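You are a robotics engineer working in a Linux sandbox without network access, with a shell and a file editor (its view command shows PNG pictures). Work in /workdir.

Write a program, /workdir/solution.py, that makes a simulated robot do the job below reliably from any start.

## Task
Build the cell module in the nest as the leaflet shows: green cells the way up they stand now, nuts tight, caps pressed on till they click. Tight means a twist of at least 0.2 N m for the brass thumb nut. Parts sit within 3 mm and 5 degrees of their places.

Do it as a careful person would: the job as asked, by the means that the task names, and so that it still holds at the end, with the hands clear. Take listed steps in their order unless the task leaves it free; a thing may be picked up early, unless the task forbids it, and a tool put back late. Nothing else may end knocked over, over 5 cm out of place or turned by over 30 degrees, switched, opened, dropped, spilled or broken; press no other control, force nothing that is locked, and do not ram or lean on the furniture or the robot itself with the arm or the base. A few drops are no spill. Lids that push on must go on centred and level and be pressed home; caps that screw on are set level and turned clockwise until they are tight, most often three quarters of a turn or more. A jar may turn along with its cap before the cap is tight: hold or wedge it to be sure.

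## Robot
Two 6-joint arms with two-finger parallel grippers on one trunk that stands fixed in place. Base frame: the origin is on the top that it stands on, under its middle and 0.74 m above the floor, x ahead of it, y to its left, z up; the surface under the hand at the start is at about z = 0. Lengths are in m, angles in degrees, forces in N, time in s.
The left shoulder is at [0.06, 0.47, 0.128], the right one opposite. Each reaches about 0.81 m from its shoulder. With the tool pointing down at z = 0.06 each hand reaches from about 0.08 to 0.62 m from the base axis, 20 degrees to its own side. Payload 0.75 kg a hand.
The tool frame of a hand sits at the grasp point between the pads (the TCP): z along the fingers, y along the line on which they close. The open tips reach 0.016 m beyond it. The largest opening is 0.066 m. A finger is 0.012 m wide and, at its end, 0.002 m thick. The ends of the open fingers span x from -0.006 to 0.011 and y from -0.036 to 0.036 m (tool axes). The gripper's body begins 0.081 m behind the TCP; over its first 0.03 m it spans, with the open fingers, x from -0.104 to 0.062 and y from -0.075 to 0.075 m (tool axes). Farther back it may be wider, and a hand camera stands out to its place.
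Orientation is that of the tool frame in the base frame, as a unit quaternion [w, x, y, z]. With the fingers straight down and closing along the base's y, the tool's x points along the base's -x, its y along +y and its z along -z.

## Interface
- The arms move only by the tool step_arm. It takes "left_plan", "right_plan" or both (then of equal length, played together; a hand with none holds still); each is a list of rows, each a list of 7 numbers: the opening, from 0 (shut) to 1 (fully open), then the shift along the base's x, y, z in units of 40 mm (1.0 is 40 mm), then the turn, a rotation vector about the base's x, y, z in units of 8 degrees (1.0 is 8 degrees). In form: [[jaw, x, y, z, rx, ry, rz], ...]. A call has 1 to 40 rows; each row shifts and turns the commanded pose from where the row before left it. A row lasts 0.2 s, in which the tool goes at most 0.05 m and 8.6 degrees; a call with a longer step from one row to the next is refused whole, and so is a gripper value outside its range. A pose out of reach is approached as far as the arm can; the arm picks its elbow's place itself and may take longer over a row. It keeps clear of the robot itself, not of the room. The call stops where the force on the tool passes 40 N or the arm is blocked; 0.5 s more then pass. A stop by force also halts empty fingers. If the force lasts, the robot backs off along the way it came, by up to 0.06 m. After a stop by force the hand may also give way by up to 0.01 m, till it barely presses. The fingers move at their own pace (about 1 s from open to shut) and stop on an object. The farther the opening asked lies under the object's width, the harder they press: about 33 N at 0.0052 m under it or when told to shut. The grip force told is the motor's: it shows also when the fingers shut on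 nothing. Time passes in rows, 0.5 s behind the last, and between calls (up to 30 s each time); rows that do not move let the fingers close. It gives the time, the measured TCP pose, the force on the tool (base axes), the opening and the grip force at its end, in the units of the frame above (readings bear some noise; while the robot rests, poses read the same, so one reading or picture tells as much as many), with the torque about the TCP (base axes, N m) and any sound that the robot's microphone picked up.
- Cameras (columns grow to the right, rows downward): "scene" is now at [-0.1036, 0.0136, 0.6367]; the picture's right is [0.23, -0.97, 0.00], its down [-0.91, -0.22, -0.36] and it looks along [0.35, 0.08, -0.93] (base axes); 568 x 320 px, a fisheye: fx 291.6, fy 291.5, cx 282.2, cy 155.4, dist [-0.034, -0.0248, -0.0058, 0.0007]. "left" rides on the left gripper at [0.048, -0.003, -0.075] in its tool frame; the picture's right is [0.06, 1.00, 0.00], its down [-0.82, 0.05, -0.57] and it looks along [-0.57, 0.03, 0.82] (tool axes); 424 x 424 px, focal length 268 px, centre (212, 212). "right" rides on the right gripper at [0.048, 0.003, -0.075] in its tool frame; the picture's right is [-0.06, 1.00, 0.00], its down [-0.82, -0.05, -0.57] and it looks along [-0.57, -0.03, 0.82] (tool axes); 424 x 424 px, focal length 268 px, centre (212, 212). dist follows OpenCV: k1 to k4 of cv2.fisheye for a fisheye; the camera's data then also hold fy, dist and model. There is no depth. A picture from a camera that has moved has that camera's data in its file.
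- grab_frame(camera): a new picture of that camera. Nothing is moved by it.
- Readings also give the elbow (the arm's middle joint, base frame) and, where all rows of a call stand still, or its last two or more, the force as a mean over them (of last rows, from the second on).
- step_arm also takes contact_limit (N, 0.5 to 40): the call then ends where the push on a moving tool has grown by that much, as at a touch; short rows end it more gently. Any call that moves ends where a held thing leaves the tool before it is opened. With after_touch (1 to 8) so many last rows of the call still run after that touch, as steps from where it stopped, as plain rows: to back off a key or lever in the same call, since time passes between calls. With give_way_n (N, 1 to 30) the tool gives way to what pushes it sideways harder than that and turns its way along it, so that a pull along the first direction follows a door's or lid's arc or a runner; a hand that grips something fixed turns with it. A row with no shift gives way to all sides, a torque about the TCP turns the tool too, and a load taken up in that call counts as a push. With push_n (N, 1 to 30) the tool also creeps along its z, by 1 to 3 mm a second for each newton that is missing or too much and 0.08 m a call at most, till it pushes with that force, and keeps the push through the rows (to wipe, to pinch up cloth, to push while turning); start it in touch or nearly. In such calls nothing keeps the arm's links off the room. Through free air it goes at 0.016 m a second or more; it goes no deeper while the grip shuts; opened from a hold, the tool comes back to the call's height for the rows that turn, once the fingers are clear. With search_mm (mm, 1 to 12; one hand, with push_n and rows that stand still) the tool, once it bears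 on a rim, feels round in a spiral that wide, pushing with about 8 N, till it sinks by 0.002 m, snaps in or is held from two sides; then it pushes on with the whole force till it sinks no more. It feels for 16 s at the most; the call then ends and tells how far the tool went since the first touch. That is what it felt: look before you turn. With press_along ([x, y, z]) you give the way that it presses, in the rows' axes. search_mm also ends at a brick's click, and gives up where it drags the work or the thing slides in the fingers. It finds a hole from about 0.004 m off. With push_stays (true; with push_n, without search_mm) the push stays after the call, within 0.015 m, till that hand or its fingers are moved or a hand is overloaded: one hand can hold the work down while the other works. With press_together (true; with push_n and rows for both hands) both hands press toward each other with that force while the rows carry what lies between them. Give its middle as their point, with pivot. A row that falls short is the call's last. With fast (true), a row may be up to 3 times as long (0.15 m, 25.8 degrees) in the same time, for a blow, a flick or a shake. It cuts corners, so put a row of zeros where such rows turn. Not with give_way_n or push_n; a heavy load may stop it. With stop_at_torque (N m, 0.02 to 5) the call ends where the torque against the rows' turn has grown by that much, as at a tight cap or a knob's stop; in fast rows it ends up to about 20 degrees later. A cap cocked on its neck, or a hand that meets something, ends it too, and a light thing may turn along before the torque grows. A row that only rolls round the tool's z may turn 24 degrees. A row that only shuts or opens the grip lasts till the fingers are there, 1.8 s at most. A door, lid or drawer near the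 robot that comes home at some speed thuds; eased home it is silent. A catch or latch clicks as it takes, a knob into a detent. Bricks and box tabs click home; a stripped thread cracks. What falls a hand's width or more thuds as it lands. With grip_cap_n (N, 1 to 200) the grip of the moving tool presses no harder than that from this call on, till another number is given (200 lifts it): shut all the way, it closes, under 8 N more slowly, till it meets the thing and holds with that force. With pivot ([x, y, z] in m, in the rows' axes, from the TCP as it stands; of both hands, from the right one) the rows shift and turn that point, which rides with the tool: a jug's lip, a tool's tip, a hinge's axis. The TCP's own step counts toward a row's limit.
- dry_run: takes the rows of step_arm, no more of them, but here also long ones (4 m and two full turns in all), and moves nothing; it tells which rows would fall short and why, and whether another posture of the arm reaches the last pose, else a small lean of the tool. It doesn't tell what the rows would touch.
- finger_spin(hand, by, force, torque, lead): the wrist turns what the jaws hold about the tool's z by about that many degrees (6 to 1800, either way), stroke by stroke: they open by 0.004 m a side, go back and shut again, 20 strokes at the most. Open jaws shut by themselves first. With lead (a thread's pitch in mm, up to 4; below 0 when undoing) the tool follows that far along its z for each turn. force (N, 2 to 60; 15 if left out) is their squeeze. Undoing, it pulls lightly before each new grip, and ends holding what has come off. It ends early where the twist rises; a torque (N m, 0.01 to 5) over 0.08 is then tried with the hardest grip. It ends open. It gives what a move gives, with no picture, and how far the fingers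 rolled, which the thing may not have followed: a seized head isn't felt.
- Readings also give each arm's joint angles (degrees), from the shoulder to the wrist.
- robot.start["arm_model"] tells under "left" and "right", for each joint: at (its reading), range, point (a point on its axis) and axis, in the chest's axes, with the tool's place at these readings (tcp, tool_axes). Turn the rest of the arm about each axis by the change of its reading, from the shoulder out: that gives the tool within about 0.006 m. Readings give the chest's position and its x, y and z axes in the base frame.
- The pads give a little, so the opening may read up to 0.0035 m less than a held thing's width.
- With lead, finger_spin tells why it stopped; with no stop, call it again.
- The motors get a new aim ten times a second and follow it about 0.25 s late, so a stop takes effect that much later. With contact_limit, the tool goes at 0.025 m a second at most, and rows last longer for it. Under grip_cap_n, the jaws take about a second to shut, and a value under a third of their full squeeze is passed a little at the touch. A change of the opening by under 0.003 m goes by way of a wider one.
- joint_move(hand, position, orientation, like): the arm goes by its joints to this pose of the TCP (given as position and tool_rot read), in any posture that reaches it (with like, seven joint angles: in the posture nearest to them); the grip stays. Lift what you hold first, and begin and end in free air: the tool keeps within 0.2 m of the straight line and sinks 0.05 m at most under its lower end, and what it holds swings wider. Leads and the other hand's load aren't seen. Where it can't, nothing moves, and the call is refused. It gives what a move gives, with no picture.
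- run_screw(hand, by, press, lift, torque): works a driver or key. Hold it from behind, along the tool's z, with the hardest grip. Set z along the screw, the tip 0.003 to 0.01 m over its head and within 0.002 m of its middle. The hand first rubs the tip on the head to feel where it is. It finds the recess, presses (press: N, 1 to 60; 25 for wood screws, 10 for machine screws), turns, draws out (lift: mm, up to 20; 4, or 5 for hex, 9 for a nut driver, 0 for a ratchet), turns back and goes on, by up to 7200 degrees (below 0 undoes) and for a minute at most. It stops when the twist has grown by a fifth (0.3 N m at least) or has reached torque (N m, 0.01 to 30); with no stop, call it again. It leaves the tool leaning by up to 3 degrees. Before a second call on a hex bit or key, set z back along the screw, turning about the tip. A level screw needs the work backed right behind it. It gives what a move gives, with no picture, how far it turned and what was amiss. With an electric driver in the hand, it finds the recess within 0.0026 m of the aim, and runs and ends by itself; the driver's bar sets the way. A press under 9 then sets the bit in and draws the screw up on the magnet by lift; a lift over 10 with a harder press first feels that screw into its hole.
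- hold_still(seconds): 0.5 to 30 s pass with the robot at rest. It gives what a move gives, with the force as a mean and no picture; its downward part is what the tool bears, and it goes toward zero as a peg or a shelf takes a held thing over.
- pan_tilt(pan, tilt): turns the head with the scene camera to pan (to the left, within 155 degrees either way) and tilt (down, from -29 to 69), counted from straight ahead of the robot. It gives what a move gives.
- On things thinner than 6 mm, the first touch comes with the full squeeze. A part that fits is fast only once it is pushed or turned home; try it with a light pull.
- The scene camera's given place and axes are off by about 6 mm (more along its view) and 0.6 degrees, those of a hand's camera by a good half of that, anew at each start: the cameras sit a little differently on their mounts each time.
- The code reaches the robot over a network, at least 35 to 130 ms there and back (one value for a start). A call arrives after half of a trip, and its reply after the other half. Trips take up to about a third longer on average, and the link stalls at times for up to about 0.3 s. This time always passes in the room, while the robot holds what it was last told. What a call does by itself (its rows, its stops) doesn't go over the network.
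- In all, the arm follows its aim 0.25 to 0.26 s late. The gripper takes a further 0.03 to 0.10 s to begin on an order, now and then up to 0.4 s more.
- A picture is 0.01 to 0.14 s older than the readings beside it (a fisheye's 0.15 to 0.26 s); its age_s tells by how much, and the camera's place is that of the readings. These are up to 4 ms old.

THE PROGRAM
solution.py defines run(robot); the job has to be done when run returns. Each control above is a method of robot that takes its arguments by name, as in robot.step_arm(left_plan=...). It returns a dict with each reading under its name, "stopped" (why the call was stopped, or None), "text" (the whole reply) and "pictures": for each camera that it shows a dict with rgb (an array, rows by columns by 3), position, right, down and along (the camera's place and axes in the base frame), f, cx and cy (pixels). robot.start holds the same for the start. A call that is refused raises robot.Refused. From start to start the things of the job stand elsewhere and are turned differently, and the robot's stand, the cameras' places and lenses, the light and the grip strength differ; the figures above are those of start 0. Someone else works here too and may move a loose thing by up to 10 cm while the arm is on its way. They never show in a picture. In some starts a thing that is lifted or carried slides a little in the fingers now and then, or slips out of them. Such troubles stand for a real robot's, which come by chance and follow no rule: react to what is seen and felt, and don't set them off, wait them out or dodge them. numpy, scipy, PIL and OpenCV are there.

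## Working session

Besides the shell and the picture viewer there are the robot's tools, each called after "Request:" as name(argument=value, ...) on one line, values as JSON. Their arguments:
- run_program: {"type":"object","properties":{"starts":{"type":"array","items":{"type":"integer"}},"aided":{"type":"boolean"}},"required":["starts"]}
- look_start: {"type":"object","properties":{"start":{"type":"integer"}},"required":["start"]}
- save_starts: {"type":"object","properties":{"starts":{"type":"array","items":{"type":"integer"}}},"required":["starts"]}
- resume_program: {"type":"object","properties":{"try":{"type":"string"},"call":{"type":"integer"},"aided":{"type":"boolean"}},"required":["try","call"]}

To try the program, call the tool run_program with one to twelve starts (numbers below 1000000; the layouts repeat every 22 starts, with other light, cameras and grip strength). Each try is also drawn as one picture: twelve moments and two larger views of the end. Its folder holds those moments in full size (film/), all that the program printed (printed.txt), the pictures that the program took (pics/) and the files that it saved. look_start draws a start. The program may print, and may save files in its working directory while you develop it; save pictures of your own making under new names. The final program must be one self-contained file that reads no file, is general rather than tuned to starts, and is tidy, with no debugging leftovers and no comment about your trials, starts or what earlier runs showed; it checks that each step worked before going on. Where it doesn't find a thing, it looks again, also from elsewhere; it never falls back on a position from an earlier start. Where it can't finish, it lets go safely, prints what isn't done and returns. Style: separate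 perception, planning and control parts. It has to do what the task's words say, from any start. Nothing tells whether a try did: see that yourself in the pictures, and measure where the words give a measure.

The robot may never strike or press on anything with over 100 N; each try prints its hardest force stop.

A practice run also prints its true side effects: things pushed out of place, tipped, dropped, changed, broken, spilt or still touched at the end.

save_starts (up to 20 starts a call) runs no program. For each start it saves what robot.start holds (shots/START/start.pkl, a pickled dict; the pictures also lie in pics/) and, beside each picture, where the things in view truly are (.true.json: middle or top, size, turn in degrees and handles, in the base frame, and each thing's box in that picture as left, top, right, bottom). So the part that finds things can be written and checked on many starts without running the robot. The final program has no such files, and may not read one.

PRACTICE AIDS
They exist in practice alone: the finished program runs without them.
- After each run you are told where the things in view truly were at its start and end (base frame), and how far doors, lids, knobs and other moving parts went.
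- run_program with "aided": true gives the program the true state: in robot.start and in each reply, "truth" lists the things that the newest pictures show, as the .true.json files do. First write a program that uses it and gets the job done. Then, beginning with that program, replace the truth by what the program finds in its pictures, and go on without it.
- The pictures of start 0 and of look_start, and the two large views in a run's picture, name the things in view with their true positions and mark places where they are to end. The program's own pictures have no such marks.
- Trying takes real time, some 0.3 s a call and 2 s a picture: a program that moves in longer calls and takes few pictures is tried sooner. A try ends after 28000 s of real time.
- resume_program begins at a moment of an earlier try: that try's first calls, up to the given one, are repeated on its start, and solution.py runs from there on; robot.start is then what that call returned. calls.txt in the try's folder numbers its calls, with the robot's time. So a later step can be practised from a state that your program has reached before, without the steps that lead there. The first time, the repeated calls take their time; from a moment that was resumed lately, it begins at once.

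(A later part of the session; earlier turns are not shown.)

```bash
cd /workdir && ls && ls src dev | head -100 && wc -l src/*.py && cat dev/par.sh dev/two.sh dev/dg.sh
```

```text
bak
build.py
dev
pics
runs
shots
solution.py
src
start0
tmp
dev:
an1.py
an2.py
an3.py
an4.py
an5.py
an6.py
ba1.py
ba2.py
ba3.py
base.py
c1.py
c2.py
dbg.py
dg.sh
e2.py
e3.py
e4.py
ed.py
edges0.py
f1.py
f2.py
f3.py
f4.py
g1.py
g2.py
h1.py
h2.py
h3.py
h4.py
h5.py
h6.py
h7.py
h8.py
h9.py
k1.py
k2.py
k3.py
kin0.py
l1.py
load.py
m1.py
m2.py
meas.py
mem.py
mt.py
n1.py
n2.py
n3.py
n4.py
n5.py
o1.py
o2.py
p1.py
p2.py
p3.py
p4.py
p5.py
par.sh
pr.py
probe.py
q1.py
q2.py
q3.py
rec.py
rect.py
s1.py
s2.py
s3.py
sh.py
sol.py
trace.py
two.sh
x_grip.py
x_hyst.py
x_ins.py
x_job.py
x_nut.py
x_servo.py
x_survey.py
x_sv.py

src:
10_geometry.py
20_shapes.py
25_robot.py
30_views.py
35_finding.py
40_bench.py
45_planning.py
48_seats.py
50_control.py
60_handling.py
70_job.py
   231 src/10_geometry.py
   267 src/20_shapes.py
   144 src/25_robot.py
   299 src/30_views.py
   267 src/35_finding.py
   168 src/40_bench.py
   329 src/45_planning.py
    96 src/48_seats.py
   194 src/50_control.py
   249 src/60_handling.py
   192 src/70_job.py
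  2436 total
#!/bin/bash
export OMP_NUM_THREADS=1 OPENBLAS_NUM_THREADS=1
python $1 0 1 2 3 4 5 6 7 8 9 > ../tmp/o1 2>&1 & python $1 10 11 12 13 14 15 16 17 18 19 > ../tmp/o2 2>&1; wait; cat ../tmp/o1 ../tmp/o2
#!/bin/bash
export OMP_NUM_THREADS=1 OPENBLAS_NUM_THREADS=1
f=$1; shift
python $f 0 "$@" > ../tmp/o1 2>&1 & python $f 1 "$@" > ../tmp/o2 2>&1; wait; cat ../tmp/o1 ../tmp/o2
#!/bin/bash
for d in "$@"; do echo "== $d $(grep CHECKPOINT $d/log.txt | tail -1)"; grep -E "SETBACK|found|REFUSED|EVERY|NONE|Trace|crack|thud" $d/log.txt | sed 's/  */ /g; s/\[ /[/g' | cut -c1-${W:-100}; done
```

```bash
cd /workdir && cat src/10_geometry.py src/20_shapes.py
```

```text
"""Builds the cell module in its nest with two arms.

The file has five parts: geometry, the shapes of the things, perception, planning, and control
with the job itself. Lengths are in millimetres and angles in degrees; only the calls to the
robot use metres. A pose is a 4 x 4 matrix.
"""
import copy
import functools
import itertools
import math

import cv2
import numpy as np
from scipy.linalg import block_diag
from scipy.spatial import ConvexHull
from scipy.spatial.transform import Rotation

# ======================================================================================
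# Geometry
# ======================================================================================

X, Y, Z = np.eye(3)


def length(v):
    return np.sqrt(np.sum(np.square(v), axis=-1))


def unit(v):
    return v / np.maximum(length(v), 1e-9)[..., None]


def dot(a, b):
    return np.sum(a * b, axis=-1)


def ramp(value, low, high):
    """0 at low, 1 at high, and linear between."""
    return np.clip((value - low) / (high - low), 0, 1)


def angle_between(a, b):
    return np.degrees(np.arccos(np.clip(dot(unit(a), unit(b)), -1, 1)))


def turn(vector):
    """The rotation matrix of a rotation vector."""
    return cv2.Rodrigues(np.radians(np.asarray(vector, float)))[0]


def turn_vector(matrix):
    sine = (matrix - matrix.T)[[2, 0, 1], [1, 2, 0]] / 2
    angle = math.degrees(math.atan2(length(sine), (np.trace(matrix) - 1) / 2))
    return unit(sine) * angle if angle < 170 else Rotation.from_matrix(matrix).as_rotvec(degrees=True)


def turn_onto(a, b):
    """The smallest rotation that takes direction a to direction b."""
    axis = np.cross(a, b)
    if length(axis) < 1e-6:
        axis = np.cross(a, X if abs(a[0]) < 0.7 else Y)
    return turn(unit(axis) * angle_between(a, b))


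def frame(place=(0, 0, 0), axes=None):
    pose = np.eye(4)
    pose[:3, 3] = place
    if axes is not None:
        pose[:3, :3] = axes
    return pose


def level(x, y, z=0.0, yaw=0.0):
    return frame((x, y, z), turn(Z * yaw))


def yaw_of(direction):
    return math.degrees(math.atan2(direction[1], direction[0]))


def inverse(pose):
    return frame(-pose[:3, 3] @ pose[:3, :3], pose[:3, :3].T)


def carry(pose, points):
    return np.asarray(points) @ pose[:3, :3].T + pose[:3, 3]


def shifted(pose, shift):
    return frame(pose[:3, 3] + shift, pose[:3, :3])


def nudged(pose, step):
    """The pose shifted by step[:3] and turned about its own origin by step[3:]."""
    return frame(pose[:3, 3] + step[:3], turn(step[3:]) @ pose[:3, :3])


def step_between(start, end):
    """The step that nudges start onto end."""
    return np.concatenate([end[:3, 3] - start[:3, 3], turn_vector(end[:3, :3] @ start[:3, :3].T)])


class Solid:
    """A convex piece of a thing."""

    FACES = 14

    def __init__(self, corners):
        self.corners = np.array(corners, float)
        planes = np.unique(ConvexHull(self.corners).equations.round(4) + 0.0, axis=0)
        self.planes = planes[np.arange(self.FACES) % len(planes)]
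        self.centre = self.corners.mean(0)
        self.radius = length(self.corners - self.centre).max()


def block(xs, ys, zs):
    return Solid(list(itertools.product(xs, ys, zs)))


def slab(long, wide, zs):
    return block((-long / 2, long / 2), (-wide / 2, wide / 2), zs)


def spokes(count):
    angles = (np.arange(count) + 0.5) * 2 * np.pi / count
    return np.stack([np.cos(angles), np.sin(angles), np.zeros(count)], axis=1)


def drum(radius, zs, x=0.0):
    return Solid(np.vstack([radius * spokes(12) + (x, 0, z) for z in zs]))


def surface(solids, spacing):
    """Points on the faces of solids, about the spacing apart."""
    points = []
    for solid in solids:
        for triangle in solid.corners[ConvexHull(solid.corners).simplices]:
            count = math.ceil(2 * length(triangle - np.roll(triangle, 1, 0)).max() / spacing)
            shares = [(a, b, count - a - b) for a in range(count + 1) for b in range(count + 1 - a)]
            points.append(np.array(shares) @ triangle / count)
    points = np.vstack([*(solid.corners for solid in solids), *points])
    return points[np.unique((points / spacing).round(), axis=0, return_index=True)[1]]


class Obstacles:
    """The solids of several things in the base frame, for sight lines and clearances."""

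    def __init__(self, things):
        planes, centres, radii = [np.zeros((0, Solid.FACES, 4))], [np.zeros((0, 3))], [[]]
        for thing in things:
            planes.append(thing.shape.planes @ inverse(thing.pose))
            centres.append(carry(thing.pose, thing.shape.centres))
            radii.append(thing.shape.radii)
        self.planes, self.centres, self.radii = map(np.concatenate, (planes, centres, radii))

    def hide(self, eye, points):
        """Tells for each point whether a solid lies between it and the eye."""
        rays = unit(points - eye)
        towards = self.centres - eye
        along = rays @ towards.T
        near = dot(towards, towards) - along ** 2 < self.radii ** 2
        ray, solid = np.nonzero(near & (along - self.radii < length(points - eye)[:, None]))
        planes = self.planes[solid]
        start = planes[..., :3] @ eye + planes[..., 3] + 0.5
        end = np.einsum("nkj,nj->nk", planes[..., :3], (points - rays)[ray]) + planes[..., 3] + 0.5
        crossing = start / np.where(start == end, 1e-9, start - end)
        enter = np.where(start > 0, np.where(end > 0, 2, crossing), 0).max(1, initial=0)
        leave = np.where(end > 0, np.where(start > 0, -1, crossing), 1).min(1, initial=1)
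        hidden = np.zeros(len(points), bool)
        hidden[ray[enter < leave]] = True
        return hidden

    def gaps(self, points, limit=25.0):
        """The distance of each point from the nearest solid, up to the limit."""
        squares = (dot(points, points)[:, None] - 2 * points @ self.centres.T
                   + dot(self.centres, self.centres))
        point, solid = np.nonzero(squares < (self.radii + limit) ** 2)
        planes = self.planes[solid]
        outside = np.einsum("nkj,nj->nk", planes[..., :3], points[point]) + planes[..., 3]
        gaps = np.full(len(points), limit)
        np.minimum.at(gaps, point, outside.max(1, initial=-np.inf))
        return gaps


class Chart:
    """A grid of places on the bench; rows run along x and columns along y."""

    def __init__(self, low, high, step):
        self.low, self.high, self.step = np.array(low, float), np.array(high, float), step
        self.shape = tuple(int(count) + 1 for count in (self.high - self.low) // step)

    def points(self, z):
        places = self.low + self.step * np.moveaxis(np.indices(self.shape), 0, -1)
        return np.dstack([places, np.full(self.shape, z)])


class Terrain:
    """The height of the things over the bench, round a place or everywhere."""

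    def __init__(self, things, around=None):
        self.chart = Chart((-150, -720), (820, 720), 3.5) if around is None else Chart(around[:2] - 285, around[:2] + 285, 1.5)
        self.heights, self.widened = np.zeros(self.chart.shape, np.float32), {}
        places = self.chart.points(0)[..., :2]
        for thing in things:
            for solid in thing.shape.solids:
                cells = self.cells(carry(thing.pose, solid.corners))
                patch = tuple(slice(indices.min(), indices.max() + 1) for indices in cells)
                planes = solid.planes @ inverse(thing.pose)
                tops = planes[:, 2] >= 0
                bounds = -(places[patch] @ planes[:, :2].T + planes[:, 3]) / (planes[:, 2] + np.where(tops, 1e-4, -1e-4))
                top, bottom = bounds[..., tops].min(-1), bounds[..., ~tops].max(-1)
                self.heights[patch] = np.maximum(self.heights[patch], np.where(top >= bottom, top, 0))

    def cells(self, points):
        return tuple(np.clip((points[..., k] - self.chart.low[k]) / self.chart.step + 0.5, 0, count - 1).astype(int)
                     for k, count in enumerate(self.chart.shape))

    def height(self, points, margin):
        """The greatest height within the margin of each point."""
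        if margin not in self.widened:
            reach = round(margin / self.chart.step)
            disc = np.hypot(*np.mgrid[-reach:reach + 1, -reach:reach + 1]) < reach + 0.45
            self.widened[margin] = cv2.dilate(self.heights, disc.astype(np.uint8))
        return self.widened[margin][self.cells(points)]

    def clearance(self, poses, points, margin):
        """For each pose, how far the points stay above all that lies within the margin of them."""
        placed = points @ np.swapaxes(poses[..., :3, :3], -1, -2) + poses[..., None, :3, 3]
        return (placed[..., 2] - self.height(placed, margin)).min(-1)


# ======================================================================================
# The shapes of the things
# ======================================================================================

# An edge is sought where a mix of red, green and blue falls; "either" takes a rise as well.
HUES = {"light": (1 / 3, 1 / 3, 1 / 3), "dark": (-1 / 3, -1 / 3, -1 / 3),
        "either": (1 / 3, 1 / 3, 1 / 3), "green": (-0.5, 1, -0.5), "blue": (-1, 0, 1),
        "brass": (0.5, 0.5, -1), "copper": (1, 0, -1), "red": (1, -0.5, -0.5)}
HUE_NAMES = list(HUES)
HUE_MIXES = np.array(list(HUES.values()), np.float32)

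# The columns of a table of edge samples. A sample is seen while its front face is turned
# towards the camera and its back face away; OUT points to the side where its hue falls.
# A sample with a RADIUS lies on a rod's axis and stands for the rod's left or right side.
POINT, ALONG, OUT, FRONT, BACK = (slice(3 * k, 3 * k + 3) for k in range(5))
HUE, RADIUS, OWNER = 15, 16, 17


def samples(points, along, out, front, back, hue, radius=0.0):
    columns = np.broadcast_arrays(points, along, out, front, back)
    return np.column_stack([*columns, np.tile((HUE_NAMES.index(hue), radius, 0), (len(points), 1))])


def points_along(a, b, spacing):
    count = max(2, round(length(b - a) / spacing))
    return a + (np.arange(count)[:, None] + 0.5) / count * (b - a)


def outline(points, along, one, other, hue):
    """The edge between two faces, seen while it is on the thing's outline."""
    return np.vstack([samples(points, along, one + other, one, other, hue),
                      samples(points, along, one + other, other, one, hue)])


def slab_outline(long, wide, zs, hue, spacing=6.0):
    half = np.array([long, wide, zs[1] - zs[0]]) / 2
    tables = []
    for along, one, other in ((X, Y, Z), (Y, Z, X), (Z, X, Y)):
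        if along @ half > spacing:
            for a, b in itertools.product((-1, 1), repeat=2):
                middle = (a * one + b * other) * half + Z * np.mean(zs)
                points = points_along(middle - along * half, middle + along * half, spacing)
                tables.append(outline(points, along, a * one, b * other, hue))
    return np.vstack(tables)


def top_border(long, wide, z, hue, out=1, wall=0, spacing=6.0):
    """A rectangle on a top face. With a wall that faces outwards (1) or inwards (-1) below
    it, only the sides whose wall is turned away are used."""
    half = np.array([long, wide, 0]) / 2
    tables = []
    for along, side in ((X, Y), (X, -Y), (Y, X), (Y, -X)):
        middle = side * half + Z * z
        points = points_along(middle - along * half, middle + along * half, spacing)
        tables.append(samples(points, along, out * side, Z, wall * side if wall else -Z, hue))
    return np.vstack(tables)


def ring(centre, radius, hue, out=1, wall=0, face=Z, count=16):
    """A circle on a flat face, with the same options as top_border."""
    radial = spokes(count)
    return samples(centre + radius * radial, np.cross(Z, radial), out * radial, face,
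                   wall * radial if wall else -face, hue)


def rim(centre, radius, face, hue, count=20):
    """The rim at the end of a cylinder, seen where it is on the outline."""
    radial = spokes(count)
    return outline(centre + radius * radial, np.cross(Z, radial), face, radial, hue)


def rod(x, radius, zs, hue, spacing=3.0):
    """The two sides of an upright cylinder."""
    points = points_along(np.array([x, 0, zs[0]]), np.array([x, 0, zs[1]]), spacing)
    return np.vstack([samples(points, Z, Z, Z, Z, hue, side * radius) for side in (-1, 1)])


class Shape:
    """Convex solids, a table of edge samples, and the tint by which the thing is known.
    Details, if there are any, take the place of the edges in views from close by."""

    def __init__(self, solids, edges=(), tint=None, details=()):
        self.solids, self.tint = solids, tint
        self.edges = np.vstack([np.zeros((0, OWNER + 1)), *edges])
        self.details = np.vstack(details) if details else self.edges
        self.planes = np.array([solid.planes for solid in solids])
        self.centres = np.array([solid.centre for solid in solids])
        self.radii = np.array([solid.radius for solid in solids])
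        self.corners = np.vstack([solid.corners for solid in solids])
        self.centre = self.centres[0]

    def points(self):
        return surface(self.solids, 12.0)

    def hull_normals(self):
        return ConvexHull(self.corners).equations[:, :3]


class Thing:
    """A shape at a pose. Its origin is the middle of its underside."""

    def __init__(self, name, shape, pose):
        self.name, self.shape, self.pose = name, shape, pose

    @property
    def centre(self):
        return carry(self.pose, self.shape.centre)

    @property
    def corners(self):
        return carry(self.pose, self.shape.corners)

    @property
    def tilt(self):
        return angle_between(self.pose[:3, 2], Z)

    @property
    def resting_axes(self):
        """The axes once the thing lies on the side of its hull that is most nearly down."""
        normals = self.shape.hull_normals @ self.pose[:3, :3].T
        return turn_onto(normals[normals[:, 2].argmin()], -Z) @ self.pose[:3, :3]

    def at(self, pose):
        return Thing(self.name, self.shape, pose)

    def laid(self, spot, axes):
        """The thing with these axes, its middle over a spot, and its lowest point as high as that."""
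        lowest = (self.shape.corners @ axes[2]).min()
        return self.at(frame((spot - axes @ self.shape.centre) * (1, 1, 0) + Z * (spot[2] - lowest), axes))


NEST_FLOOR, NEST_TOP = 12.0, 22.0
CARRIER_LONG, CARRIER_WIDE, CARRIER_TOP, POCKET_FLOOR = 190.0, 58.0, 30.0, 4.0
STUD_X, STUD_SHOULDER, STUD_TOP = 84.0, 59.0, 85.0
PLATE_TOP, PIN_X, PIN_TOP = 10.0, 12.0, 17.0
CELL_RADIUS, CELL_TOP = 9.2, 65.0
BAR_LONG, BAR_WIDE, BAR_TOP = 92.0, 22.0, 3.0
BAR_STUD_X, BAR_PIN_X, POST_X, POST_RADIUS, POST_FOOT, POST_TOP = 35.0, -37.0, -13.0, 5.0, 9.0, 21.0
NUT_RADIUS, NUT_TOP, HUB_RADIUS, HUB_TOP = 13.0, 14.2, 6.0, 4.4
CAP_RADIUS, CAP_TOP = 8.8, 18.5
POCKETS = [((k - 2.5) * 22.0 + row * 5.5, row * 12.5) for row in (1, -1) for k in range(6)]


def nest_shape():
    walls = [block((-106, 106), (side * 30, side * 40), (NEST_FLOOR, NEST_TOP)) for side in (-1, 1)]
    ends = [block((side * 96, side * 106), (-40, 40), (NEST_FLOOR, NEST_TOP)) for side in (-1, 1)]
    return Shape([slab(250, 105, (0, NEST_FLOOR)), *walls, *ends],
                 [top_border(212.4, 80.2, NEST_TOP, "light", wall=1),
                  top_border(192.2, 60.5, NEST_TOP, "light", out=-1, wall=-1),
                  top_border(250.5, 105.1, 11.5, "either", wall=1)], "grey")


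def rest_shape():
    ribs = [block((x - 4, x + 4), (-40, 40), (6, 14)) for x in (-73, -1)]
    return Shape([slab(250, 90, (0, 6)), *ribs], [slab_outline(250.9, 90.7, (0, 5.8), "blue")], "blue")


def leaflet_shape():
    """The leaning board with the leaflet. Its origin is the middle of its front foot."""
    slope = np.array([0, 0.51, 0.86])
    foot = samples(points_along(-210 * X, 210 * X, 10.0) + Z, X, -Y, Z, -Z, "light")
    sides = [samples(side * 210 * X + points_along(0 * slope, 60 * slope, 4.0), slope, side * X, Z, -Z, "light")
             for side in (-1, 1)]
    corners = [side * 212 * X + corner for side in (-1, 1) for corner in (0 * Y, 175 * Y, 340 * slope)]
    return Shape([Solid(corners)], [foot, *sides], "grey")


def carrier_shape():
    posts = [drum(6.4, (CARRIER_TOP, STUD_SHOULDER), x) for x in (-STUD_X, STUD_X)]
    studs = [drum(3.0, (STUD_SHOULDER, STUD_TOP), x) for x in (-STUD_X, STUD_X)]
    mouths = [ring(np.array([x, y, CARRIER_TOP]), 10.9, "light", count=12) for x, y in POCKETS]
    border = slab_outline(CARRIER_LONG, CARRIER_WIDE, (0, CARRIER_TOP), "dark")
    return Shape([slab(CARRIER_LONG, CARRIER_WIDE, (0, CARRIER_TOP)), *posts, *studs], [border], "dark",
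                 [border, *(mouth[np.abs(mouth[:, OUT] @ X) < 0.9] for mouth in mouths)])


def plate_shape():
    pins = [drum(2.0, (PLATE_TOP, PIN_TOP), x) for x in (-PIN_X, PIN_X)]
    return Shape([slab(CARRIER_LONG, CARRIER_WIDE, (0, PLATE_TOP)), *pins],
                 [slab_outline(CARRIER_LONG, CARRIER_WIDE, (0, PLATE_TOP), "dark", 4.0)], "dark")


def cell_shape():
    top, sides = CELL_TOP * Z, (3, CELL_TOP - 3)
    edges = [rim(0 * Z, CELL_RADIUS, -Z, "green"), rim(top, CELL_RADIUS, Z, "green"),
             ring(top, 6.45, "either", out=-1), rod(0, CELL_RADIUS, sides, "green")]
    details = [rim(0 * Z, 9.3, -Z, "green", 32), rim(0 * Z, 8.9, -Z, "light", 32), rim(top - 0.3 * Z, 8.9, Z, "either", 32),
               ring(top, 6.45, "either", out=-1, count=24), rod(0, 9.4, sides, "green"), rod(0, CELL_RADIUS, sides, "either")]
    return Shape([drum(CELL_RADIUS, (0, CELL_TOP))], edges, "green", details)


def bar_flanks():
    """The long borders of a bar's two narrow sides, seen from nearly straight before them."""
    tables = []
    for side, (z, out) in itertools.product((-Y, Y), ((0, -Z), (BAR_TOP, Z))):
        points = points_along(-BAR_LONG / 2 * X, BAR_LONG / 2 * X, 3.0) + side * BAR_WIDE / 2 + Z * z
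        tables.append(samples(points, X, out, 0.2 * side - out, -0.8 * side - out, "light"))
    return np.vstack(tables)


def bar_shape(hue):
    solids = [slab(BAR_LONG, BAR_WIDE, (0, BAR_TOP)), drum(8.0, (BAR_TOP, POST_FOOT), POST_X),
              drum(POST_RADIUS, (POST_FOOT, POST_TOP), POST_X)]
    edges = [ring(np.array([x, 0, BAR_TOP]), radius, "light" if hue == "either" else hue, out=-1, count=12)
             for x, radius in ((BAR_STUD_X, 3.3), (BAR_PIN_X, 2.4))]
    edges += [rim(np.array([POST_X, 0, POST_TOP - 0.7]), POST_RADIUS, Z, "either", 12),
              rod(POST_X, POST_RADIUS, (POST_FOOT, POST_TOP - 2), "either", 1.5)]
    if hue == "copper":
        return Shape(solids, [slab_outline(BAR_LONG, BAR_WIDE, (0, BAR_TOP), hue, 3.0), *edges], hue)
    top, underside = (top_border(BAR_LONG, BAR_WIDE, z, hue, spacing=3.0) for z in (BAR_TOP, 0))
    underside[:, FRONT.start:BACK.stop] *= -1
    return Shape(solids, [top, underside, bar_flanks(), *edges], "grey")


def nut_shape():
    return Shape([drum(NUT_RADIUS, (HUB_TOP, NUT_TOP)), drum(HUB_RADIUS, (0, HUB_TOP))],
                 [rim(HUB_TOP * Z, NUT_RADIUS, -Z, "brass", 28), rim(NUT_TOP * Z, NUT_RADIUS, Z, "brass", 28),
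                  ring(NUT_TOP * Z, 3.4, "dark", count=12), ring(0 * Z, 3.4, "dark", face=-Z, count=12),
                  rod(0, NUT_RADIUS, (HUB_TOP + 1, NUT_TOP - 1), "brass"), rim(0 * Z, HUB_RADIUS, -Z, "either", 12)], "brass")


def cap_shape(hue):
    return Shape([drum(CAP_RADIUS, (0, CAP_TOP))],
                 [rim(0 * Z, CAP_RADIUS, -Z, hue), rim((CAP_TOP - 1.2) * Z, CAP_RADIUS, Z, hue),
                  rod(0, CAP_RADIUS, (1, CAP_TOP - 3), hue, 2.0)], hue)


SHAPES = {"nest": nest_shape(), "rest": rest_shape(), "leaflet": leaflet_shape(), "carrier": carrier_shape(),
          "rack": Shape([slab(180, 137, (0, 21))], [slab_outline(178, 135, (0, 20.5), "dark")], "dark"),
          "plate": plate_shape(), "cell": cell_shape(), "nut": nut_shape(),
          "copper bar": bar_shape("copper"), "aluminium bar": bar_shape("either"),
          "red cap": cap_shape("red"), "black cap": cap_shape("dark")}
FIXTURES = ("nest", "rest", "rack", "leaflet")


def make(name, pose):
    return Thing(name, SHAPES[name], pose)


def edge_table(things, close=False):
    """The edge samples of several things in the base frame."""
    tables = []
    for number, thing in enumerate(things):
        table = (thing.shape.details if close else thing.shape.edges).copy()
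        table[:, :HUE] = (table[:, :HUE].reshape(-1, 3) @ thing.pose[:3, :3].T).reshape(-1, HUE)
        table[:, POINT] += thing.pose[:3, 3]
        table[:, OWNER] = number
        tables.append(table)
    return np.vstack(tables)


def facing_edges(table, eye):
    """The samples of a table that are turned towards an eye."""
    sight = eye - table[:, POINT]
    facing = (dot(sight, table[:, FRONT]) > 0.08 * length(sight)) & (dot(sight, table[:, BACK]) < 0)
    towards = sight - dot(sight, table[:, ALONG])[:, None] * table[:, ALONG]
    rods = (table[:, RADIUS] != 0) & (length(towards) > np.maximum(0.12 * length(sight), 1.3 * np.abs(table[:, RADIUS])))
    sides, towards = table[rods], towards[rods]
    share = sides[:, RADIUS, None] / length(towards)[:, None]
    sideways = np.sign(share) * np.cross(sides[:, ALONG], unit(towards))
    sides[:, OUT] = np.abs(share) * unit(towards) + np.sqrt(1 - share ** 2) * sideways
    sides[:, POINT] += np.abs(sides[:, RADIUS, None]) * sides[:, OUT]
    return np.vstack([table[facing], sides])
```

```bash
cd /workdir && cat src/25_robot.py src/30_views.py
```

```text
# ======================================================================================
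# The robot's geometry
# ======================================================================================

HANDS = ("left", "right")
FULL_OPENING = 66.0
UPPER_ARM, FOREARM, WRIST_TO_TOOL = np.array([59.5, 0, 300.0]), 300.0, 200.0
JOINT_LOW = np.array([-175, -104, 2, -175, -105, -175.0])
JOINT_HIGH = np.array([175, 70, 178, 175, 126, 175.0])
MAST_ENDS = np.array([(-5, 0, 100), (-140, 0, 500.0)])


def tool_axes(heading, pitch=0.0, roll=0.0):
    """Fingers down, leaning by pitch towards the heading; the camera is on the rear side."""
    return turn(Z * heading) @ turn(-Y * pitch) @ turn(X * roll) @ np.diag([-1.0, 1, -1])


class ArmModel:
    """An arm's kinematics, with the errors that the calibration finds, and with the tool poses
    that plans should shun because something has just gone wrong there."""

    # Joint offsets (6), the camera's shift and turn on its mount (6), the shoulder's (5).
    ERROR_SPREAD = np.array([1.5, 1, 1, 3, 3, 3, 3, 3, 3, 0.35, 0.35, 0.35, 3, 3, 2, 0.4, 0.4])

    def __init__(self, hand):
        self.hand = hand
        self.side = 1 if hand == "left" else -1
        self.shoulder = np.array([60.0, 470.0 * self.side, 128.0])
        self.mount, self.shunned = np.eye(4), []
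        self.errors = np.zeros(len(self.ERROR_SPREAD))

    def links(self, joints):
        """The nominal poses of upper arm, forearm and tool."""
        upper = frame(self.shoulder, turn(-self.side * Z * joints[0]) @ turn(Y * joints[1]))
        fore = upper @ frame(UPPER_ARM, turn(Y * joints[2]))
        wrist = (turn(-self.side * Z * joints[3]) @ turn(Y * joints[4])
                 @ turn(-self.side * Z * joints[5]))
        return upper, fore, fore @ frame(FOREARM * Z + WRIST_TO_TOOL * wrist[:, 2], wrist)

    def nominal(self, joints):
        return self.links(joints)[2]

    def body(self, joints, opening):
        """The arm's moving parts as things."""
        shapes = (UPPER_ARM_SHAPE, FOREARM_SHAPE, hand_shape(round(opening)))
        return [Thing("arm", shape, self.stand(self.errors) @ pose)
                for shape, pose in zip(shapes, self.links(joints + self.errors[:6]))]

    def jacobian(self, joints):
        """The tool's shift and turn for one degree of each joint."""
        pose = self.nominal(joints)
        changes = np.array([self.nominal(joints + change) - pose for change in 1e-4 * np.eye(6)]) / 1e-4
        spins = changes[:, :3, :3] @ pose[:3, :3].T
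        return np.vstack([changes[:, :3, 3].T, np.degrees(spins[:, [2, 0, 1], [1, 2, 0]]).T])

    def stand(self, errors):
        return nudged(frame(self.shoulder), np.append(errors[12:], 0)) @ frame(-self.shoulder)

    def tool(self, joints, errors=None):
        """Where the tool truly is at these joint readings."""
        errors = self.errors if errors is None else errors
        return self.stand(errors) @ self.nominal(joints + errors[:6])

    def camera_in_tool(self, errors=None):
        return nudged(self.mount, (self.errors if errors is None else errors)[6:12])

    def camera(self, joints, errors=None):
        return self.tool(joints, errors) @ self.camera_in_tool(errors)

    def effects(self, joints):
        """How the camera is nudged by one unit of each error."""
        camera = self.camera(joints)
        return np.transpose([step_between(camera, self.camera(joints, self.errors + change))
                             for change in 0.01 * np.eye(len(self.errors))]) / 0.01

    def nominal_joints(self, poses):
        """Joint angles for a stack of nominal tool poses; NaN where they are out of reach."""
        axes = poses[..., :3, :3]
        wrist = poses[..., :3, 3] - WRIST_TO_TOOL * axes[..., 2] - self.shoulder
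        upper, crook = length(UPPER_ARM), math.atan2(UPPER_ARM[0], UPPER_ARM[2])
        cosine = (dot(wrist, wrist) - upper ** 2 - FOREARM ** 2) / (2 * upper * FOREARM)
        bend = np.arccos(np.where(np.abs(cosine) < 1, cosine, np.nan))
        swing = np.arctan2(wrist[..., 1], wrist[..., 0])
        lean = (np.arctan2(length(wrist[..., :2]), wrist[..., 2])
                - np.arctan2(FOREARM * np.sin(bend), upper + FOREARM * np.cos(bend)))
        outward = np.stack([np.cos(swing), np.sin(swing), 0 * swing], axis=-1)
        sine, cosine = np.sin(lean + bend)[..., None], np.cos(lean + bend)[..., None]
        fore = np.stack([cosine * outward - sine * Z, np.cross(Z, outward),
                         sine * outward + cosine * Z], axis=-2)
        rest = fore @ axes
        return np.degrees(np.stack([
            -self.side * swing, lean - crook, bend + crook,
            -self.side * np.arctan2(rest[..., 1, 2], rest[..., 0, 2]),
            np.arccos(np.clip(rest[..., 2, 2], -1, 1)),
            -self.side * np.arctan2(rest[..., 2, 1], -rest[..., 2, 0])], axis=-1))

    def joints(self, poses):
        """The joint readings at which the tool is truly at these poses."""
        return self.nominal_joints(inverse(self.stand(self.errors)) @ poses) - self.errors[:6]

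    def reaches(self, poses):
        """Whether the poses can be held with the arm clearly bent, off its joint limits and
        clear of the mast."""
        joints = self.joints(poses)
        within = (joints > JOINT_LOW + 4) & (joints < JOINT_HIGH - 4)
        return within.all(-1) & (joints[..., 2] > 28) & (joints[..., 4] > 15) & (self.mast_gap(joints) > 82)

    def mast_gap(self, joints):
        """How far the forearm's axis stays from the mast's."""
        swing, lean, bend = np.radians(np.moveaxis(joints[..., :3, None], -2, 0))
        outward = np.cos(swing) * X - self.side * np.sin(swing) * Y
        upper, fore = lean + math.atan2(UPPER_ARM[0], UPPER_ARM[2]), lean + bend
        elbow = self.shoulder + length(UPPER_ARM) * (np.sin(upper) * outward + np.cos(upper) * Z)
        points = elbow + np.multiply.outer(np.linspace(60, FOREARM + 20, 7), np.sin(fore) * outward + np.cos(fore) * Z)
        return length(np.cross(points - MAST_ENDS[0], unit(MAST_ENDS[1] - MAST_ENDS[0]))).min(0)


# Sections of a finger: z, its span in x, and its span outwards from the opening.
FINGER = ((16, (-2.5, 7.5), (0, 1.5)), (-30, (-23, 20), (3.2, 24.5)),
          (-50, (-32, 25.4), (4.7, 28)), (-74, (-25, 18), (6.5, 28)))
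TIP, PAD_X = FINGER[0][0], 2.5
PALM = [block((-31, 17), (-78, 78), (-97, -73)), block((-43, 20), (-30, 30), (-134, -97)),
        block((-118, -43), (-26, 26), (-138, -97)), block((17, 58), (-12, 12), (-93, -73)),
        block((-45, 45), (-45, 45), (-228, -134))]


@functools.cache
def fingers_shape(opening):
    return Shape([Solid([(x, side * (opening / 2 + y), z) for z, xs, ys in FINGER for x in xs for y in ys])
                  for side in (-1, 1)])


@functools.cache
def hand_shape(opening):
    return Shape([*PALM, *fingers_shape(opening).solids])


UPPER_ARM_SHAPE = Shape([block((-25, 25), (-55, 55), (-30, 325)), block((0, 90), (-55, 55), (265, 335))])
FOREARM_SHAPE = Shape([block((-30, 30), (-50, 50), (-30, 320))])
ARM_STAND = Shape([drum(110, (0, 16)), drum(68, (16, 150)), block((-200, 0), (-50, 50), (0, 75))])
MAST = Shape([drum(52, (0, 65)), drum(40, (65, 112)), Solid(np.vstack([20 * spokes(12) + end for end in MAST_ENDS]))])
STANDS = [Thing("mast", MAST, np.eye(4)), *(Thing("stand", ARM_STAND, level(60, y)) for y in (-470, 470))]


# ======================================================================================
# Perception: pictures, and fitting the edges of known shapes to them
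# ======================================================================================

# By how many pixels an edge of each hue is seen too far out.
EDGE_BIAS = np.array([{"dark": -0.5, "green": -0.6, "blue": -0.9}.get(name, 0.0) for name in HUE_NAMES])
EDGE_NOISE = 0.35
VIEW_SPREAD = np.array([0.4, 0.4, 0.4, 0.1, 0.1, 0.1])
CLOSE_BY = 215.0


BENCH = Chart((-30, -560), (620, 580), 2.0)


def dark_spots(image):
    """How much darker each pixel is than a small ring all around it."""
    bright = image.max(2) + 0.15
    spots = np.zeros_like(bright)
    for radius in (3, 4.5, 7):
        around = np.zeros((17, 17), np.uint8)
        around[tuple((8 + radius * spokes(12)[:, :2]).round().astype(int).T)] = 1
        darkest, brightest = cv2.erode(bright, around), cv2.dilate(bright, around)
        spots = np.maximum(spots, (1 - bright / darkest) * ramp(darkest, 0.55, 0.7) * ramp(darkest / brightest, 0.6, 0.8))
    return cv2.GaussianBlur(cv2.dilate(ramp(spots, 0.05, 0.25), np.ones((2, 2))), (0, 0), 0.8)


def bright_lines(image):
    """How much each pixel lies on a thin line that is brighter than both its sides."""
    above = cv2.morphologyEx(image.min(2), cv2.MORPH_TOPHAT, np.ones((6, 6), np.uint8))
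    return cv2.GaussianBlur(cv2.dilate(ramp(above, 0.06, 0.22), np.ones((3, 3))), (0, 0), 0.8)


def likeness(image, tint):
    """How much each pixel looks like a tint, from 0 to 1."""
    red, green, blue = np.moveaxis(image, -1, 0) + 0.03
    if tint == "spot":
        return dark_spots(image)
    if tint == "line":
        return bright_lines(image)
    if tint == "glint":
        return ramp(cv2.dilate(green, np.ones((3, 3))), 0.45, 0.7)
    if tint == "dark":
        return ramp(np.maximum(np.maximum(red, green), blue), 0.55, 0.4) * ramp(blue - red, 0.2, 0.12)
    if tint == "grey":
        return ramp(green, 0.45, 0.6) * ramp(np.abs(red - blue) / green, 0.3, 0.2)
    if tint == "paper":
        return ramp(red, 1.1, 1.25)
    if tint == "blue":
        return ramp(blue / red, 1.3, 1.6) * ramp(blue, 0.2, 0.3)
    if tint == "cream":
        return ramp(red / blue, 1.04, 1.12) * ramp(red / blue, 1.5, 1.35) * ramp(green, 0.8, 1.0)
    if tint == "green":
        return ramp(green / blue, 1.08, 1.18) * ramp(green / red, 1.0, 1.04) * ramp(green, 0.2, 0.3)
    warm = ramp(red / blue, 1.35, 1.7) * ramp(red, 0.2, 0.3)
    yellowness = (green - blue) / np.maximum(red - blue, 1e-3)
    if tint == "brass":
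        return warm * ramp(yellowness, 0.5, 0.6) * ramp(yellowness, 1.05, 0.95)
    if tint == "copper":
        return warm * ramp(yellowness, 0.14, 0.22) * ramp(yellowness, 0.6, 0.5)
    return warm * ramp(yellowness, 0.2, 0.12)


def camera_pose(picture):
    axes = Rotation.from_matrix(np.array([picture[k] for k in ("right", "down", "along")]).T)
    return frame(1000 * np.array(picture["position"]), axes.as_matrix())


def straightened(picture):
    """A picture as a pinhole camera would take it: colours, valid pixels, camera matrix."""
    rgb = picture["rgb"].astype(np.float32)
    matrix = np.array([[picture["f"], 0, picture["cx"] - 0.5],
                       [0, picture.get("fy", picture["f"]), picture["cy"] - 0.5], [0, 0, 1]])
    if "dist" not in picture:
        return rgb, np.ones(rgb.shape[:2], bool), matrix
    wide = np.array([[picture["f"], 0, 380], [0, picture["f"], 220], [0, 0, 1]])
    maps = cv2.fisheye.initUndistortRectifyMap(matrix, np.array(picture["dist"], float), np.eye(3),
                                               wide, (760, 440), cv2.CV_32FC1)
    valid = cv2.remap(np.ones(rgb.shape[:2], np.float32), *maps, cv2.INTER_LINEAR) > 0.99
    return cv2.remap(rgb, *maps, cv2.INTER_CUBIC, borderMode=cv2.BORDER_REPLICATE), valid, wide


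class View:
    """A picture, scaled so that the bench is (1, 1, 1), and the pose of its camera."""

    def __init__(self, picture, others, model=None, joints=None, opening=FULL_OPENING):
        rgb, self.valid, self.matrix = straightened(picture)
        self.image = cv2.GaussianBlur(np.maximum(rgb, 0), (0, 0), 0.7)
        self.size = np.array(self.image.shape[1::-1])
        self.model, self.joints, self.opening = model, joints, opening
        self.unsettled = camera_pose(picture)
        self.slack = np.zeros(6)
        self.others, self.tints = others, {}
        self.update()
        self.image /= self.bench_colour()

    def bench_colour(self):
        pixels = self.project(BENCH.points(0)[::3, ::3].reshape(-1, 3))
        columns, rows = pixels[self.shows(pixels)].round().astype(int).T
        colours = self.image[rows, columns]
        grey = (colours.min(1) > 0.65 * colours.max(1)) & (colours.mean(1) > 60)
        return np.median(colours[grey], axis=0) if grey.sum() > 20 else np.float32(140)

    def update(self):
        """Takes over a new calibration or a new slack, the error of this one view."""
        if self.model is not None:
            self.unsettled = self.model.camera(self.joints)
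        self.pose = nudged(self.unsettled, self.slack)
        self.eye = self.pose[:3, 3]
        self.clear = self.valid & ~self.silhouette(self.others, 2)
        if self.model is not None:
            self.tool = self.pose @ inverse(self.model.camera_in_tool())
            self.fingers = Thing("fingers", fingers_shape(round(self.opening)), self.tool)
            self.clear &= ~self.silhouette([self.fingers], 3)

    def between_fingers(self):
        """The same view for things in the hand, which may lie in front of the fingers."""
        view = copy.copy(self)
        view.clear = self.valid
        return view

    def project(self, points):
        """Pixels of points in the base frame; those behind the camera fall far outside."""
        local = (points - self.eye) @ self.pose[:3, :3]
        flat = local[..., :2] / np.maximum(local[..., 2:], 1e-3)
        return np.clip(flat * self.matrix.diagonal()[:2] + self.matrix[:2, 2], -1e4, 1e4)

    def lay(self, layer, chart, z):
        """A layer of this view, laid onto a chart at height z."""
        plane = np.array([[0, chart.step, chart.low[0]], [chart.step, 0, chart.low[1]], [0, 0, z], [0, 0, 1]])
        return cv2.warpPerspective(layer, self.matrix @ inverse(self.pose)[:3] @ plane, chart.shape[::-1],
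                                   flags=cv2.INTER_LINEAR | cv2.WARP_INVERSE_MAP)

    def tinted(self, tint, where=...):
        """The likeness to a tint, of the whole picture or at some rows and columns."""
        if tint not in self.tints:
            self.tints[tint] = np.round(255 * likeness(self.image, tint)).astype(np.uint8)
        return self.tints[tint][where] / np.float32(255)

    def bench_weight(self):
        """How much each pixel tells about the bench: steep and near sight lines count most."""
        pixels = np.dstack([*np.indices(self.size[::-1], np.float32)[::-1], np.ones(self.size[::-1], np.float32)])
        down = -unit(pixels @ (self.pose[:3, :3] @ np.linalg.inv(self.matrix)).T)[..., 2]
        return (self.clear * ramp(down, 0.3, 0.55) * down * 300 / self.eye[2]).astype(np.float16)

    def shows(self, pixels, border=4):
        """Whether the pixels lie in the picture and beside the hand's own fingers."""
        inside = ((pixels > border) & (pixels < self.size - 1 - border)).all(-1)
        columns, rows = np.moveaxis(np.where(inside[..., None], pixels, 0).round().astype(int), -1, 0)
        return inside & self.clear[rows, columns]

    def silhouette(self, things, grow=0):
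        mask = np.zeros(self.image.shape[:2], np.uint8)
        for thing in things:
            for solid in thing.shape.solids:
                corners = carry(thing.pose, solid.corners)
                depth = (corners - self.eye) @ self.pose[:3, 2]
                ahead, behind = depth > 10, depth <= 10
                share = (depth[ahead, None] - 10) / (depth[ahead, None] - depth[behind])
                cut = corners[ahead, None] + share[..., None] * (corners[behind] - corners[ahead, None])
                if ahead.any():
                    pixels = self.project(np.vstack([corners[ahead], cut.reshape(-1, 3)]))
                    hull = cv2.convexHull(np.round(8 * pixels).astype(np.int32))
                    cv2.fillConvexPoly(mask, hull, 1, shift=3)
        return cv2.dilate(mask, np.ones((2 * grow + 1,) * 2, np.uint8)) > 0

    def edges_in_sight(self, table, obstacles):
        """The edge samples that this view shows, with their pixels and outward normals."""
        table = facing_edges(table, self.eye)
        table = table[self.shows(self.project(table[:, POINT]))]
        table = table[~obstacles.hide(self.eye, table[:, POINT])]
        across = np.cross(table[:, ALONG], table[:, POINT] - self.eye)
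        across *= np.where(dot(across, table[:, OUT]) < 0, -1, 1)[:, None]
        return table, self.project(table[:, POINT]), unit((across @ self.pose[:3, :3])[:, :2])

    def find_edges(self, pixels, normals, hues, reach):
        """How far along its normal each edge truly lies, and how strong it is."""
        if not len(pixels):
            return np.zeros(0), np.zeros(0)
        steps = np.arange(-reach - 1, reach + 1.01, 0.5)
        line = pixels[:, None] + steps[:, None] * normals[:, None]
        sideways = normals[:, None, ::-1] * (-1, 1)
        colours = sum(cv2.remap(self.image, (line + k * sideways).astype(np.float32), None,
                                cv2.INTER_CUBIC, borderMode=cv2.BORDER_REPLICATE) for k in (-1, 0, 1))
        profile = np.einsum("nsc,nc->ns", colours, HUE_MIXES[hues]) / 3
        fall = profile[:, :-2] - profile[:, 2:]
        fall = np.where((hues == HUE_NAMES.index("either"))[:, None], np.abs(fall), fall)
        before, here, after, steps = fall[:, :-2], fall[:, 1:-1], fall[:, 2:], steps[2:-2]
        peaks = np.where((here >= before) & (here > after), np.maximum(here, 0), 0)
        best = np.arange(len(pixels)), (peaks * np.exp(-0.8 * (steps / reach) ** 2)).argmax(1)
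        curve = np.minimum(before[best] - 2 * here[best] + after[best], -1e-6)
        fine = np.clip(0.25 * (before[best] - after[best]) / curve, -0.25, 0.25)
        return steps[best[1]] + fine - EDGE_BIAS[hues], peaks[best]


class Guess:
    """What is known of a thing's pose before a fit: a spread along and about the axes of a pivot."""

    def __init__(self, thing, spread, pivot=None):
        self.thing, self.pose = thing, thing.pose
        pivot = frame(thing.pose[:3, 3]) if pivot is None else pivot
        lever = np.eye(6)
        lever[:3, 3:] = np.radians(np.cross(np.eye(3), pivot[:3, 3] - thing.pose[:3, 3]).T)
        scaled = np.kron(np.eye(2), pivot[:3, :3].T) @ lever / np.asarray(spread, float)[:, None]
        self.weight = scaled.T @ scaled

    def pull(self):
        return self.weight @ step_between(self.thing.pose, self.pose)


def sliding(thing, spread=10.0, yaw=10.0):
    """The thing keeps its height and its tilt."""
    return Guess(thing, (spread, spread, 0.02, 0.01, 0.01, yaw))


def floating(thing, spread=10.0, angle=20.0):
    return Guess(thing, [spread] * 3 + [angle] * 3)


class Matches:
    """The edges of some things in one view: how far off they are, and how that changes
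    when a thing or the view is nudged."""

    def __init__(self, view, things, table, obstacles, reach):
        table, pixels, normals = view.edges_in_sight(table, obstacles)
        self.owners = table[:, OWNER].astype(int)
        self.misses, strengths = view.find_edges(pixels, normals, table[:, HUE].astype(int), reach)
        self.weights = (ramp(strengths, 0.012, 0.07) / (EDGE_NOISE * reach) ** 2
                        / (1 + (self.misses / (0.3 * reach)) ** 2) ** 2)
        self.met = ramp(strengths, 0.012, 0.03) * ramp(np.abs(self.misses), 1.3, 0.5)
        points = table[:, POINT]
        slopes = dot(view.project(points + 0.01 * np.eye(3)[:, None]) - pixels, normals).T / 0.01
        origins = np.array([thing.pose[:3, 3] for thing in things])[self.owners]
        self.of_thing = np.hstack([slopes, np.radians(np.cross(points - origins, slopes))])
        self.of_view = -np.hstack([slopes, np.radians(np.cross(points - view.eye, slopes))])


def all_matches(views, things, scene, reach):
    close = [length(view.eye - things[0].centre) < CLOSE_BY for view in views]
    tables, obstacles = {flag: edge_table(things, flag) for flag in set(close)}, Obstacles(scene)
    return [Matches(view, things, tables[flag], obstacles, reach) for view, flag in zip(views, close)]


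def agreement(views, things, scene):
    """For each thing the share of its edges that the views confirm, and how many they show."""
    met, seen = np.zeros(len(things)), np.zeros(len(things))
    for matches in all_matches(views, things, scene, 2):
        met += np.bincount(matches.owners, matches.met, len(things))
        seen += np.bincount(matches.owners, minlength=len(things))
    return met / np.maximum(seen, 1), seen


def fit(views, guesses, scene, reaches):
    """Moves each guessed thing until its edges meet those in the views. The scene hides what
    lies behind it, and each reach (pixels) is one round."""
    things = [guess.thing for guess in guesses]
    for reach in reaches:
        normal = np.array([guess.weight for guess in guesses])
        gradient = np.array([guess.pull() for guess in guesses])
        for matches in all_matches(views, things, scene, reach):
            weights = (np.arange(len(things))[:, None] == matches.owners) * matches.weights
            weighted = weights[:, None] * matches.of_thing.T
            normal += weighted @ matches.of_thing
            gradient += weighted @ matches.misses
        for thing, step in zip(things, np.linalg.solve(normal, gradient[..., None])[..., 0]):
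            thing.pose = nudged(thing.pose, step)


def adjust(views, guesses, scene, reaches, models=(), view_spread=VIEW_SPREAD):
    """Like fit, but the views and the given arm models move along with the things."""
    things = [guess.thing for guess in guesses]
    count = len(ArmModel.ERROR_SPREAD)
    view_at, model_at = 6 * len(things), 6 * (len(things) + len(views))
    for reach in reaches:
        normal = block_diag(*(guess.weight for guess in guesses), *(np.diag(view_spread ** -2.0) for _ in views),
                            *(np.diag(model.ERROR_SPREAD ** -2) for model in models))
        gradient = np.concatenate([*(guess.pull() for guess in guesses),
                                   *(-view.slack / view_spread ** 2 for view in views),
                                   *(-model.errors / model.ERROR_SPREAD ** 2 for model in models)])
        for number, (view, matches) in enumerate(zip(views, all_matches(views, things, scene, reach))):
            rows = np.zeros((len(matches.owners), len(gradient)))
            np.put_along_axis(rows, 6 * matches.owners[:, None] + np.arange(6), matches.of_thing, 1)
            rows[:, view_at + 6 * number:][:, :6] = matches.of_view
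            if view.model in models:
                effects = matches.of_view @ view.model.effects(view.joints)
                rows[:, model_at + count * models.index(view.model):][:, :count] = effects
            used = np.flatnonzero(rows.any(0))
            weighted = rows[:, used] * matches.weights[:, None]
            normal[np.ix_(used, used)] += weighted.T @ rows[:, used]
            gradient[used] += weighted.T @ matches.misses
        step = np.linalg.solve(normal, gradient)
        for number, thing in enumerate(things):
            thing.pose = nudged(thing.pose, step[6 * number:][:6])
        for number, model in enumerate(models):
            model.errors = model.errors + step[model_at + count * number:][:count]
        for number, view in enumerate(views):
            view.slack = view.slack + step[view_at + 6 * number:][:6]
            view.update()
```

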